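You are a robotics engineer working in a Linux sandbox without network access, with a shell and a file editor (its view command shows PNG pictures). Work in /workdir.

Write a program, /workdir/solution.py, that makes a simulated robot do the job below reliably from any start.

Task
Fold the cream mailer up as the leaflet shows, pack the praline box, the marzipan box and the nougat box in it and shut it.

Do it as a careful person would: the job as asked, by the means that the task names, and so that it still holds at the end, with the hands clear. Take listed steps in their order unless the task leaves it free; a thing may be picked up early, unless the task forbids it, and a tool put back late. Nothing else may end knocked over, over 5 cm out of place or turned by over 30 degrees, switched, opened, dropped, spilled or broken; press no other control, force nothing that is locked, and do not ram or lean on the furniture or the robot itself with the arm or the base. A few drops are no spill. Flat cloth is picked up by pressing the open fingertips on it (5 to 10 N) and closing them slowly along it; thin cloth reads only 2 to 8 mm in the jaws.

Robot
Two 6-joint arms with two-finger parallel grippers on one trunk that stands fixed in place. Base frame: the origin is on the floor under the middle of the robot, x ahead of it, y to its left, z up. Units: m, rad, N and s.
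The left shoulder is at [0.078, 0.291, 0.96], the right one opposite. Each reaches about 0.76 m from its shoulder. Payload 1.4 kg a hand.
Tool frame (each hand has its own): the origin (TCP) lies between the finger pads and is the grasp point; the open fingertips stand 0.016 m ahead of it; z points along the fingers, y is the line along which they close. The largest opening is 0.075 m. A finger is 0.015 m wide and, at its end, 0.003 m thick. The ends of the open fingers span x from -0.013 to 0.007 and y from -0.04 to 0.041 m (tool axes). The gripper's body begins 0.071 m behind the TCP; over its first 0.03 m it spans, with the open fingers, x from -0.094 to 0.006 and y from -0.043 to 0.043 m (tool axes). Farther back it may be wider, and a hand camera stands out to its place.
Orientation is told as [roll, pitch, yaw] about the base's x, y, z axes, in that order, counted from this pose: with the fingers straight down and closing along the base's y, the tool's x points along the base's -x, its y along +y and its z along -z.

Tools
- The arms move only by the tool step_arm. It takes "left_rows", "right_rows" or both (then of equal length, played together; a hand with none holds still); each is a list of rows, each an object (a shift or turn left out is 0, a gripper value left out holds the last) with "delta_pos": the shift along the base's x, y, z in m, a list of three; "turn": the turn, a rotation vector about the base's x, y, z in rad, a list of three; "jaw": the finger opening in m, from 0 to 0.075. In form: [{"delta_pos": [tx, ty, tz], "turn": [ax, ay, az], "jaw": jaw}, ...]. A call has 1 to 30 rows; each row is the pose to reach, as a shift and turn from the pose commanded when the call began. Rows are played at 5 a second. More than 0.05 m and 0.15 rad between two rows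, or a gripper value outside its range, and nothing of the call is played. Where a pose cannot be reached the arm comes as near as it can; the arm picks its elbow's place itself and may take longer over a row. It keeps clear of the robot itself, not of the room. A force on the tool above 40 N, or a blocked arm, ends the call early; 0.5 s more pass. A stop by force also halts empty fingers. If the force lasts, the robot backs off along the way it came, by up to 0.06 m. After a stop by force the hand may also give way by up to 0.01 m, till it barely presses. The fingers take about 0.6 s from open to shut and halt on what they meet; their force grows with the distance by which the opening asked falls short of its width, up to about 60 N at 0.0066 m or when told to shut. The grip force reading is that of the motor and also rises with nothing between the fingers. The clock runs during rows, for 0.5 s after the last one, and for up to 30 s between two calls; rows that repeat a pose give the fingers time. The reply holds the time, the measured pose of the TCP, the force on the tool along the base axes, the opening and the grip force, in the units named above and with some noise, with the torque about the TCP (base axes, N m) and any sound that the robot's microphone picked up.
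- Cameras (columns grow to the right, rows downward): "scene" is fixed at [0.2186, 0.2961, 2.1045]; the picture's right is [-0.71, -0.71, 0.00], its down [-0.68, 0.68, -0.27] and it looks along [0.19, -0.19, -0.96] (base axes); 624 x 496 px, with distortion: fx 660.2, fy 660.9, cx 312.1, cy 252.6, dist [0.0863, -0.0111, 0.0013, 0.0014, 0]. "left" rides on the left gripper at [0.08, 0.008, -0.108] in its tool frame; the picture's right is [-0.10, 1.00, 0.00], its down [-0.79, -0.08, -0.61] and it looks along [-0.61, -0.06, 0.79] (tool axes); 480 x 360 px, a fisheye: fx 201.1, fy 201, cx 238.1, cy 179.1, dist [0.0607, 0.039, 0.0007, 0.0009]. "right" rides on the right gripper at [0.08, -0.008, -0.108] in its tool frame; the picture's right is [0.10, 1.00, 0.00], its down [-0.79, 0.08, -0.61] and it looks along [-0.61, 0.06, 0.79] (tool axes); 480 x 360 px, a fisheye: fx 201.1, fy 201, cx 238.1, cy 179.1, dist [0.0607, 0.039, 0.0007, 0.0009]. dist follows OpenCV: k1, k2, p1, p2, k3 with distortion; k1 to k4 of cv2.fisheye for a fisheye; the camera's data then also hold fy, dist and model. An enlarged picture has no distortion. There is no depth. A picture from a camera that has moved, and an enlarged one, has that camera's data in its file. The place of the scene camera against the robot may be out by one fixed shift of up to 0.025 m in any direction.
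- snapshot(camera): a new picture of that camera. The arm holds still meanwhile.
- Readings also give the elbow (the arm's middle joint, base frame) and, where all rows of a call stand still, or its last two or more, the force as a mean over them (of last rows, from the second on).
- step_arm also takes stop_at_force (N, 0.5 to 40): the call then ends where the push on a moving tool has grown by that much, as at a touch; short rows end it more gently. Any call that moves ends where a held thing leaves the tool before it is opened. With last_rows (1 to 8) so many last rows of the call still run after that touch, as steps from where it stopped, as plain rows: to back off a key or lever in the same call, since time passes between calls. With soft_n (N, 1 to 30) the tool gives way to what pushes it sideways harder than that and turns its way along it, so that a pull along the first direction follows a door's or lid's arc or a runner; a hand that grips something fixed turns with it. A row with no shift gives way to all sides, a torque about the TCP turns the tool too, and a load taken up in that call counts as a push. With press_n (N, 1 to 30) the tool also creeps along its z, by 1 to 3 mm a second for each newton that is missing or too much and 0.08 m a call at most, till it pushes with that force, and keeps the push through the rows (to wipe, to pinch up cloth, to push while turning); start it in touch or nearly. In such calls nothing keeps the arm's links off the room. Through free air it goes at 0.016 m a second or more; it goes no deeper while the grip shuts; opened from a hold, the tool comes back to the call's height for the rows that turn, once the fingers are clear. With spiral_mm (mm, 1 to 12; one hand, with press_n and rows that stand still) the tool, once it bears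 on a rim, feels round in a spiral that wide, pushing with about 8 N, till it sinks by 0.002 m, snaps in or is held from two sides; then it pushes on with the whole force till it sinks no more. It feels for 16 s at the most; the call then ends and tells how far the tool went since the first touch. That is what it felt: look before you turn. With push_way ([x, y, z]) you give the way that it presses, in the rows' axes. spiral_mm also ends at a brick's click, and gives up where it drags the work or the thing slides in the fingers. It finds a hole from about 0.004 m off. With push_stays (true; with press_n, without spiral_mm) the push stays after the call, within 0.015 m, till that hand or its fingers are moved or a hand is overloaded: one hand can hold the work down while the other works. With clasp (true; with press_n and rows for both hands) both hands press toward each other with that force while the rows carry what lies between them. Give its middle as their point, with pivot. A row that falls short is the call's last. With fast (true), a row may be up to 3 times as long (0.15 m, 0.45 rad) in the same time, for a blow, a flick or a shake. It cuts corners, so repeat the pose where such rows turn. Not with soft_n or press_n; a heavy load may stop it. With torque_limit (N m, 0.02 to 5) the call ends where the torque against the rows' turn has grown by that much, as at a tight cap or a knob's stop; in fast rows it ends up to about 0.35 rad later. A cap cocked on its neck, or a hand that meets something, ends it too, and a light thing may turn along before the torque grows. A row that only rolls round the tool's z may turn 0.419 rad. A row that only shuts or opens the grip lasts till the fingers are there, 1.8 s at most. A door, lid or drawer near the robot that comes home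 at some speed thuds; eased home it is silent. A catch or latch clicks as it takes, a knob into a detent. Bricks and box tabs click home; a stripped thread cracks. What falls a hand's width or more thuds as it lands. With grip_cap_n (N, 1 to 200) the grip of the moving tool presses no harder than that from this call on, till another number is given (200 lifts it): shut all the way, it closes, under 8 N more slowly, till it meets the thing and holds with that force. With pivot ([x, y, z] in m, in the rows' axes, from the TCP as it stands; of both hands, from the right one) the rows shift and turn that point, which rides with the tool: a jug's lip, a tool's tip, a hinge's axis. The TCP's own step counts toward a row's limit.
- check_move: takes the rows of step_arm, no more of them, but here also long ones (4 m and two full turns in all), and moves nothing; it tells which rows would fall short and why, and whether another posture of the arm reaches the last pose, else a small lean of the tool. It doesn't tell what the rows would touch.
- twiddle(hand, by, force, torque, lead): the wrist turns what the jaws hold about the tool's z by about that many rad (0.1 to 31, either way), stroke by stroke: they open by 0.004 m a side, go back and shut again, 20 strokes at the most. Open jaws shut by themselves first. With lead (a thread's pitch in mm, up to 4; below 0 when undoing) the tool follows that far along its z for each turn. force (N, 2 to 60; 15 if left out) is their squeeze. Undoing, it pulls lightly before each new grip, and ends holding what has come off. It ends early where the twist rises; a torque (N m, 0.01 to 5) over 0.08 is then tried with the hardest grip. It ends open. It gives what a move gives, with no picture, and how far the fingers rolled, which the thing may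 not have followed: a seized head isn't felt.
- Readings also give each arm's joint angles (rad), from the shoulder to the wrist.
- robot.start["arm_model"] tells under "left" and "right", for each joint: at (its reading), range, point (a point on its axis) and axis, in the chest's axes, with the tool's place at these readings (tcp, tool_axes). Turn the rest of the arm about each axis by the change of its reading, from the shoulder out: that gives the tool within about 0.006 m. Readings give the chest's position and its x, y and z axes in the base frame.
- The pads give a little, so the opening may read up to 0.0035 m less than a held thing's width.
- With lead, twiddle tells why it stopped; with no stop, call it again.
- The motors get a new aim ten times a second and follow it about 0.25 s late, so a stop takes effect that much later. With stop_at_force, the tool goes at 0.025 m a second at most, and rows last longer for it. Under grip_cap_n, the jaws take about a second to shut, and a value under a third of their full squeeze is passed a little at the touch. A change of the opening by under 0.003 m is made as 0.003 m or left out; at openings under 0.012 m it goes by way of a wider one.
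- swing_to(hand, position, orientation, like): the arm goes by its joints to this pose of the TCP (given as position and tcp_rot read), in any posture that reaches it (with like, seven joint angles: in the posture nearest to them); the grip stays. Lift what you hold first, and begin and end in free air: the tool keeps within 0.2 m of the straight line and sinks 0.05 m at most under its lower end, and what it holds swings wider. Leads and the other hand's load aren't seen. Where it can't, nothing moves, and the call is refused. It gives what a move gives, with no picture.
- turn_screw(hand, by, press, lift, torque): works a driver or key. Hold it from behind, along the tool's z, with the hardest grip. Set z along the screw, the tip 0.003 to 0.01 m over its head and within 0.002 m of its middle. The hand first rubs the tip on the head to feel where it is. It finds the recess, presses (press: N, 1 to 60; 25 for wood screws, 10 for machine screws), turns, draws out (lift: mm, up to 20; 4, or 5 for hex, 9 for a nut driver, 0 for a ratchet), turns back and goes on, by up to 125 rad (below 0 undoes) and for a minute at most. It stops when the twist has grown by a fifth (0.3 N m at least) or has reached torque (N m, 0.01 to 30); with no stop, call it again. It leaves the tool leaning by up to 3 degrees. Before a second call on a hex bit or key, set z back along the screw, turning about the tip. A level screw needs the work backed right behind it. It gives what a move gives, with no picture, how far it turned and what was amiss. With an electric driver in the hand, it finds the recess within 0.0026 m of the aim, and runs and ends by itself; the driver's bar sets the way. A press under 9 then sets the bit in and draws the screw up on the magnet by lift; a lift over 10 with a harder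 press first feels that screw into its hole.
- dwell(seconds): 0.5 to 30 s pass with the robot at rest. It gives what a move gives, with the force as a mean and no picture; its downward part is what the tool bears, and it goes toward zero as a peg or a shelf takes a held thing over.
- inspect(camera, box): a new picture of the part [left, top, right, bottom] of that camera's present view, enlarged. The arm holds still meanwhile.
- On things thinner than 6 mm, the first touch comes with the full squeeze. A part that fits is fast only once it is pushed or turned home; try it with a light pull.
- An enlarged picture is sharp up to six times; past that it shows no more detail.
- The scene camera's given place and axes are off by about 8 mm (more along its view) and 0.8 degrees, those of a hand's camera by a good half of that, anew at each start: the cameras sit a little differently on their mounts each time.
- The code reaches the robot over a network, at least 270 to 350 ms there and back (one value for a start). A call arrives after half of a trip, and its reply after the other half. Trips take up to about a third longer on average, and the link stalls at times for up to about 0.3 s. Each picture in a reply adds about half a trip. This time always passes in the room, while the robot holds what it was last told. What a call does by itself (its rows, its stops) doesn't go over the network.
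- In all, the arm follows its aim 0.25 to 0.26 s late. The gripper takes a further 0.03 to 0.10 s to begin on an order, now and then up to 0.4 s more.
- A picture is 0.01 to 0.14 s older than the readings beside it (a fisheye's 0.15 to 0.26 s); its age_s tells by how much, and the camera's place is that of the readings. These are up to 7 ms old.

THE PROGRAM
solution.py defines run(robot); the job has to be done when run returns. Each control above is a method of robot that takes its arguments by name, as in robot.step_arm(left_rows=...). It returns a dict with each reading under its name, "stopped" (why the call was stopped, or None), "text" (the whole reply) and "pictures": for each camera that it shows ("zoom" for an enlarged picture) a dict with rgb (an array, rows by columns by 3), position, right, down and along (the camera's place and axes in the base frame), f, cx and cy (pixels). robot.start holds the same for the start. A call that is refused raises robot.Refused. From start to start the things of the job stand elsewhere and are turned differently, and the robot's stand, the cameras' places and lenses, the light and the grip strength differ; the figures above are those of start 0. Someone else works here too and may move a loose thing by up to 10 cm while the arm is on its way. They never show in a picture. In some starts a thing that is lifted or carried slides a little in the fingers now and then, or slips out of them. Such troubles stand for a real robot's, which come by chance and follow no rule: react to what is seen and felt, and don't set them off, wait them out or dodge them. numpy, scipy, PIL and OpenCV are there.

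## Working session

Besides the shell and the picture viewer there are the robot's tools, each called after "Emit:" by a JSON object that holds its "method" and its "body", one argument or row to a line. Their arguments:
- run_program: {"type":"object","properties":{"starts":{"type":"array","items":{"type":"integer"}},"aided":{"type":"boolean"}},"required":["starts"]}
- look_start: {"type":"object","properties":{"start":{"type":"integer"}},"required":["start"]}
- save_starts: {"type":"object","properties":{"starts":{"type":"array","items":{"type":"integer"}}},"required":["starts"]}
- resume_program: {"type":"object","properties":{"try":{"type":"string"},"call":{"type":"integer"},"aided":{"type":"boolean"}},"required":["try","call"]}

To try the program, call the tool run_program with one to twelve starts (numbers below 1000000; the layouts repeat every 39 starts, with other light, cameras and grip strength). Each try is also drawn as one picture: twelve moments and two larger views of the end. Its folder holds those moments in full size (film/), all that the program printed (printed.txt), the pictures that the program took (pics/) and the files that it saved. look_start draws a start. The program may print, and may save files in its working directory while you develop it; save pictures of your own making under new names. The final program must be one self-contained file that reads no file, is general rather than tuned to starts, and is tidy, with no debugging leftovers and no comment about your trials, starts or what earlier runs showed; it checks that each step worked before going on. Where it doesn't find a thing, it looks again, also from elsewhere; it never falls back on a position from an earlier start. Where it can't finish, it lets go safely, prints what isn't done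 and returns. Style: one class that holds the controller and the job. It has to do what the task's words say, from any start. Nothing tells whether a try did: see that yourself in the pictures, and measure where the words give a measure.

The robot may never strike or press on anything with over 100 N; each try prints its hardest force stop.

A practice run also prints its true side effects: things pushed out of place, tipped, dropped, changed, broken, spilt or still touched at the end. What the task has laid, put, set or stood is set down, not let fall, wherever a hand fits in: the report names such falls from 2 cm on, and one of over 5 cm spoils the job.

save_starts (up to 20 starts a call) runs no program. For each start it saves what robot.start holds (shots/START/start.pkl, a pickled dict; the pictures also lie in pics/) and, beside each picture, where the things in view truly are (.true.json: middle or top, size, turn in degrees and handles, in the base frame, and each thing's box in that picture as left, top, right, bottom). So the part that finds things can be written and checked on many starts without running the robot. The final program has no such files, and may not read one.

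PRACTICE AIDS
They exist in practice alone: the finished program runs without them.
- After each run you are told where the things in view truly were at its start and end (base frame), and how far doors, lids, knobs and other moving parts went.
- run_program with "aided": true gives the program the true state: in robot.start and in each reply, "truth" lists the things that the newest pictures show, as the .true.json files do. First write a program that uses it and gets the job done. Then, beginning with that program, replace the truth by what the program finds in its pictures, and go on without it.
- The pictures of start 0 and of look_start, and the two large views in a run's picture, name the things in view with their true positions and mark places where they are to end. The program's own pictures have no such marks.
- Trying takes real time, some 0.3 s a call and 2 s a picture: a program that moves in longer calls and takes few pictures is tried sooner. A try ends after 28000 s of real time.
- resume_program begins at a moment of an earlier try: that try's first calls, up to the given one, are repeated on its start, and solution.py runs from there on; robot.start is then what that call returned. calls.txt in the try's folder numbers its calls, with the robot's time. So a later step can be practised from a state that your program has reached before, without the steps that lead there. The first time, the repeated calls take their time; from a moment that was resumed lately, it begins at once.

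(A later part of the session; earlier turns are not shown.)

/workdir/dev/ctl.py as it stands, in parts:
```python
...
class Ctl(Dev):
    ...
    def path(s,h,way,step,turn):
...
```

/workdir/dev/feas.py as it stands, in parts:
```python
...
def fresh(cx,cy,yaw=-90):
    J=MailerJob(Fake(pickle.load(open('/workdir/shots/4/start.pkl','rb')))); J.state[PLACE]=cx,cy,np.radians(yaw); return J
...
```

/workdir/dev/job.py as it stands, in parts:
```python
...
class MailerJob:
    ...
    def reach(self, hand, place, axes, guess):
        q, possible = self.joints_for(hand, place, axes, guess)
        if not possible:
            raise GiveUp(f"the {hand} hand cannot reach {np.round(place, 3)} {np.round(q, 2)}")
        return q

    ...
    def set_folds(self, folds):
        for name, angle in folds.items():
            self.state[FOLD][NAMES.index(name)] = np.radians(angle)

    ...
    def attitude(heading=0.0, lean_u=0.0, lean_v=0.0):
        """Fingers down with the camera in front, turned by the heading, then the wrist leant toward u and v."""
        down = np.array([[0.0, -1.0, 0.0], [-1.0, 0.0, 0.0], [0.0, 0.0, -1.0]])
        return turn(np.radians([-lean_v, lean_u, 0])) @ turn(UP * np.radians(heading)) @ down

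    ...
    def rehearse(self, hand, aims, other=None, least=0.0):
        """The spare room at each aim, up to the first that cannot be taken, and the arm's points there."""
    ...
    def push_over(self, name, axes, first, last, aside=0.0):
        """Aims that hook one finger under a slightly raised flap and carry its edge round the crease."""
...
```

Emit:
{"method": "resume_program", "body": {
  "try": "041_start12",
  "call": 136,
  "aided": true
}}

```text
start 12: the program crashed; ended at 412 s after 20 calls; force stops 0; side effects: none; picture: runs/043_start12/film.png
truly, at the start (base frame, m): cream mailer middle [0.421, 0.167, 0.721], turned -84.0 degrees; praline box middle [0.623, -0.085, 0.739], turned -102.0 degrees; cream mailer inside top [0.425, 0.168, 0.723], turned -84.0 degrees; marzipan box middle [0.607, -0.161, 0.738], turned -102.0 degrees; nougat box middle [0.59, -0.237, 0.738], turned -102.0 degrees; cream mailer front wall middle [0.336, 0.158, 0.721], turned to 0.0 degrees (shut 90.0, open 0.0); cream mailer right front ear middle [0.348, 0.05, 0.721], turned to -0.0 degrees (shut 90.0, open 0.0); cream mailer right outer wall middle [0.433, 0.048, 0.721], turned to -0.0 degrees (shut 90.0, open 0.0); cream mailer left front ear middle [0.326, 0.267, 0.721], turned to -0.0 degrees (shut 90.0, open 0.0); cream mailer right wall top middle [0.437, 0.013, 0.721], turned to 0.0 degrees (shut 90.0, open 0.0); cream mailer right inner wall middle [0.441, -0.021, 0.721], turned to 0.0 degrees (shut 90.0, open 0.0); cream mailer left outer wall middle [0.408, 0.287, 0.721], turned to -0.0 degrees (shut 90.0, open 0.0); cream mailer back wall middle [0.506, 0.176, 0.721], turned to -0.0 degrees (shut 90.0, open 0.0); cream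 mailer right back ear middle [0.516, 0.068, 0.721], turned to 0.0 degrees (shut 90.0, open 0.0); cream mailer left wall top middle [0.405, 0.321, 0.721], turned to 0.0 degrees (shut 90.0, open 0.0); cream mailer left back ear middle [0.493, 0.284, 0.721], turned to 0.0 degrees (shut 90.0, open 0.0)
truly, at the end (base frame, m): cream mailer middle [0.463, 0.201, 0.721], turned -71.0 degrees; praline box middle [0.623, -0.085, 0.739], turned -102.0 degrees; cream mailer inside top [0.467, 0.202, 0.723], turned -71.0 degrees; marzipan box middle [0.607, -0.161, 0.738], turned -102.0 degrees; nougat box middle [0.59, -0.237, 0.738], turned -102.0 degrees; cream mailer left inner wall middle [0.402, 0.38, 0.722], turned to 0.0 degrees (shut 90.0, open 0.0); cream mailer right front ear middle [0.429, 0.074, 0.744], turned to 0.5 degrees (shut 90.0, open 0.0); cream mailer left wall top middle [0.413, 0.347, 0.722], turned to -0.0 degrees (shut 90.0, open 0.0); cream mailer left lid wing middle [0.518, 0.326, 0.826], turned to 0.1 degrees (shut 90.0, open 0.0); cream mailer left outer wall middle [0.424, 0.314, 0.722], turned to 0.3 degrees (shut 90.0, open 0.0); cream mailer left front ear middle [0.357, 0.279, 0.743], turned to -0.7 degrees (shut 90.0, open 0.0); cream mailer left back ear middle [0.498, 0.322, 0.75], turned to -38.3 degrees (shut 90.0, open 0.0); cream mailer right wall top middle [0.514, 0.055, 0.722], turned to 0.2 degrees (shut 90.0, open 0.0); cream mailer right outer wall middle [0.503, 0.088, 0.721], turned to -0.0 degrees (shut 90.0, open 0.0); cream mailer right inner wall middle [0.525, 0.022, 0.722], turned to 0.1 degrees (shut 90.0, open 0.0); cream mailer front wall middle [0.392, 0.176, 0.744], turned to 46.9 degrees (shut 90.0, open 0.0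)
truly, parts that move: cream mailer front wall turns from 90 (shut) to 0 (open) degrees: 0 at the start, 0 to 83.2 on the way, 46.9 at the end; cream mailer right front ear turns from 90 (shut) to 0 (open) degrees: -0 at the start, -0 to 0.5 on the way, 0.5 at the end; cream mailer right outer wall turns from 90 (shut) to 0 (open) degrees: -0 at the start, -0 to 0.7 on the way, -0 at the end; cream mailer left front ear turns from 90 (shut) to 0 (open) degrees: -0 at the start, -0.7 to -0 on the way, -0.7 at the end; cream mailer right wall top turns from 90 (shut) to 0 (open) degrees: 0 at the start, 0 to 0.2 on the way, 0.2 at the end; cream mailer right inner wall turns from 90 (shut) to 0 (open) degrees: 0 at the start, 0 to 0.1 on the way, 0.1 at the end; cream mailer left outer wall turns from 90 (shut) to 0 (open) degrees: -0 at the start, -0 to 0.6 on the way, 0.3 at the end; cream mailer back wall turns from 90 (shut) to 0 (open) degrees: -0 at the start, -0 to 86.2 on the way, 83.9 at the end
front right [ 46.5 -23.2  85.4] [ 0.9  0.1 -0.5] 24 hold [-75.  23.   4.] [-39.1   0.   92.1]
#143 peak 69,0,0 381s r=25,-70,50 e=1,5,2 r=1 F=0.0,2.1,0.8 w=32   | 427,204,-92 FW=67 BW=86 RBE=-38? LBE=-38 L=-31
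#145 peak 115,0,0 385s r=33,-35,36 e=9,-2,-12 r=2 F=-1.4,3.1,-0.8 w=32   | 446,201,-81 FW=76 BW=84 RBE=-38? LBE=-38 L=-31
#150 peak 154,-55,-55 392s r=30,-9,12 e=6,-0,-13 r=1 F=-2.1,2.9,1.2 w=32   | 463,201,-71 FW=83 BW=84 RBE=-38? LBE=-38 L=-30
#156 look 411s 463,201,-71 FW=47 BW=84? RBE=-38? LBE=-38 L=-30?
[front call 156]
-15 -15 9 joint2=-99 right wing@-92,-22,-53=36 floor@6,-2,16=38
-15 -22 12 joint2=-1 floor@6,0,16=21 right front ear@6,0,-60=23
-28 -15 10 joint2=-99 front@6,0,16=29 floor@6,0,16=31
-3 -15 8 joint2=-3 right wing@-92,-22,-53=27 lid@-92,0,-53=42
-3 -22 10 joint2=-99 floor@6,-2,16=31 table@6,-2,16=33
(-15, -29)
Traceback (most recent call last):
  File "solution.py", line 10, in run
    gr=J.plan_grip(o,'front',[J.scene({}),J.scene({'front':88}),J.scene({'front':88},tip=('left outer',10))],b); print(gr[0]*1000,gr[1][:,2].round(1))
  File "/workdir/dev/job.py", line 858, in plan_grip
    raise GiveUp(f"the {hand} hand cannot take the {name}")
job.GiveUp: the left hand cannot take the front
```

```bash
cd /workdir
cat > /tmp/t1.py <<'E'
import sys; sys.path.insert(0,'/workdir/dev')
from feas import *
J=fresh(.42,.2,-92); F={'back':86,'lid':-31,'right back ear':-25,'left back ear':-25,'front':31}; J.set_folds(F); J.rests.update(F)
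J.last['right']['q']=J.reach('right',np.array([.4,-.2,.9]),DOWNWARD,J.chain['right']['rest'])
T={n:14 for n in('floor','table','left outer')}
for aside,hd,lu,lv in((-20,90,36,-20),(20,90,36,-20),(20,90,28,-24),(-20,90,44,-20),(20,105,36,-20)):
  c,w,l=J.push_over('front',J.attitude(hd,lu,lv),31,152,aside); A=c+w; sp,B=J.rehearse('right',A); print(aside,hd,lu,lv,len(sp),len(A),min(sp) if sp else why(J,'right',A[0]))
  if len(sp)<len(A): print(why(J,'right',A[len(sp)])); continue
  O=cKDTree(np.concatenate(B))
  for spot in((-30,27),(-45,27),(-60,27)):
    res=[]
    for way in product((-105,-90,-75,75,90,105),(-15,-23,-30),(0,-6,-12,-18)):
      a=J.aim((*spot,4),J.attitude(*way),0,scene=A[-1]['scene'],touch=T); t=why(J,'left',a,O); res.append((float(t.split('=')[1].split()[0]),way,t))
    print('   ',spot,max(res)[1:])
E
time python3 /tmp/t1.py
```

```text
-20 90 36 -20 19 19 4.768953350519618
    (-30, 27) ((105, -15, 0), 'other=-14 lid@6,-46,-72=-4 left front ear@-61,19,-42=-3')
    (-45, 27) ((105, -30, 0), 'other=-11 left wing@-9,-46,-85=-4 left front ear@-52,46,-60=-2')
    (-60, 27) ((105, -30, 0), 'left wing@6,-46,-85=-3 other=-3 left back ear@-9,-46,-60=-2')
20 90 36 -20 19 19 12
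    (-30, 27) ((105, -30, 0), 'left front ear@-52,31,-60=-5 other=-5 left wing@-9,-46,-85=-4')
    (-45, 27) ((105, -30, 0), 'left wing@-9,-46,-85=-4 other=-3 left front ear@-52,46,-60=-2')
    (-60, 27) ((105, -23, 0), 'left wing@6,-46,-72=-3 other=-2 left back ear@-9,-46,-60=0')
20 90 28 -24 19 19 12
    (-30, 27) ((105, -30, 0), 'left front ear@-52,31,-60=-5 left wing@-9,-46,-85=-4 other=-3')
    (-45, 27) ((105, -30, 0), 'left wing@-9,-46,-85=-4 left front ear@-52,46,-60=-2 left back ear@-9,-46,-60=-1')
    (-60, 27) ((105, -23, 0), 'left wing@6,-46,-72=-3 left back ear@-9,-46,-60=0 other=2')
-20 90 44 -20 17 19 2.7885472321332507
right front ear@103,22,-97=-1 floor@6,2,16=21 right outer@103,22,-97=29
20 105 36 -20 19 19 12
    (-30, 27) ((105, -15, 0), 'lid@6,-46,-72=-4 left front ear@-61,19,-42=-3 front@-41,12,-23=-2')
    (-45, 27) ((105, -23, 0), 'left wing@6,-46,-72=-3 left back ear@-23,-46,-60=-3 lid@6,-31,-60=0')
    (-60, 27) ((105, -23, 0), 'left wing@6,-46,-72=-3 left back ear@-9,-46,-60=0 left front ear@-52,46,-60=2')
real	0m4.476s
user	0m4.278s
sys	0m0.134s
```

```bash
cd /workdir; cat solution.py; ls runs | tail -5; wc -l dev/*.py
```

```text
import sys, re; sys.path.insert(0,'/workdir/dev')
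from exp import *
def run(robot):
    J=X(robot,('041',136)); A=J.attitude
    J.set_folds({'front':31}); J.rests['front']=31
    J.push_front(154); J.look(); J.mark('front')
    if J.dry: F={'left front ear':-25,'right front ear':-25}; J.set_folds(F); J.rests.update(F)
    h='right'; o='left'; ears=[h+' front ear',h+' back ear']
    way,b=J.plan_roll(h); print(way)
    gr=J.plan_grip(o,'front',[J.scene({}),J.scene({'front':88}),J.scene({'front':88},tip=('left outer',10))],b); print(gr[0]*1000,gr[1][:,2].round(1))
    J.pinch(o,'front',gr); J.move({o:[J.holding(o,J.scene({'front':88}),8,rows=3,folds={'front':88})]}); J.show([o]); J.mark('held')
    for n in ears:
        J.swing_ear(h,n,156); J.park(h); J.glance(h); print(J.truth()); J.mark(n[6:-4]+'ear')
    J.roll_side(h,way); J.draw(); J.zoom((60,0,30),120); J.snap('left'); J.snap('right')
039_start12
040_start12
041_start12
042_start12
043_start12
     7 dev/ang.py
    58 dev/ctl.py
    90 dev/dry.py
   106 dev/exp.py
    21 dev/feas.py
  1283 dev/job.py
   685 dev/job_ctx4.py
   864 dev/job_ctx5.py
    26 dev/layouts.py
   130 dev/lib.py
    18 dev/log.py
     9 dev/mont.py
    11 dev/off.py
    18 dev/plot.py
    35 dev/replay.py
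   115 dev/vis.py
  3476 total
```

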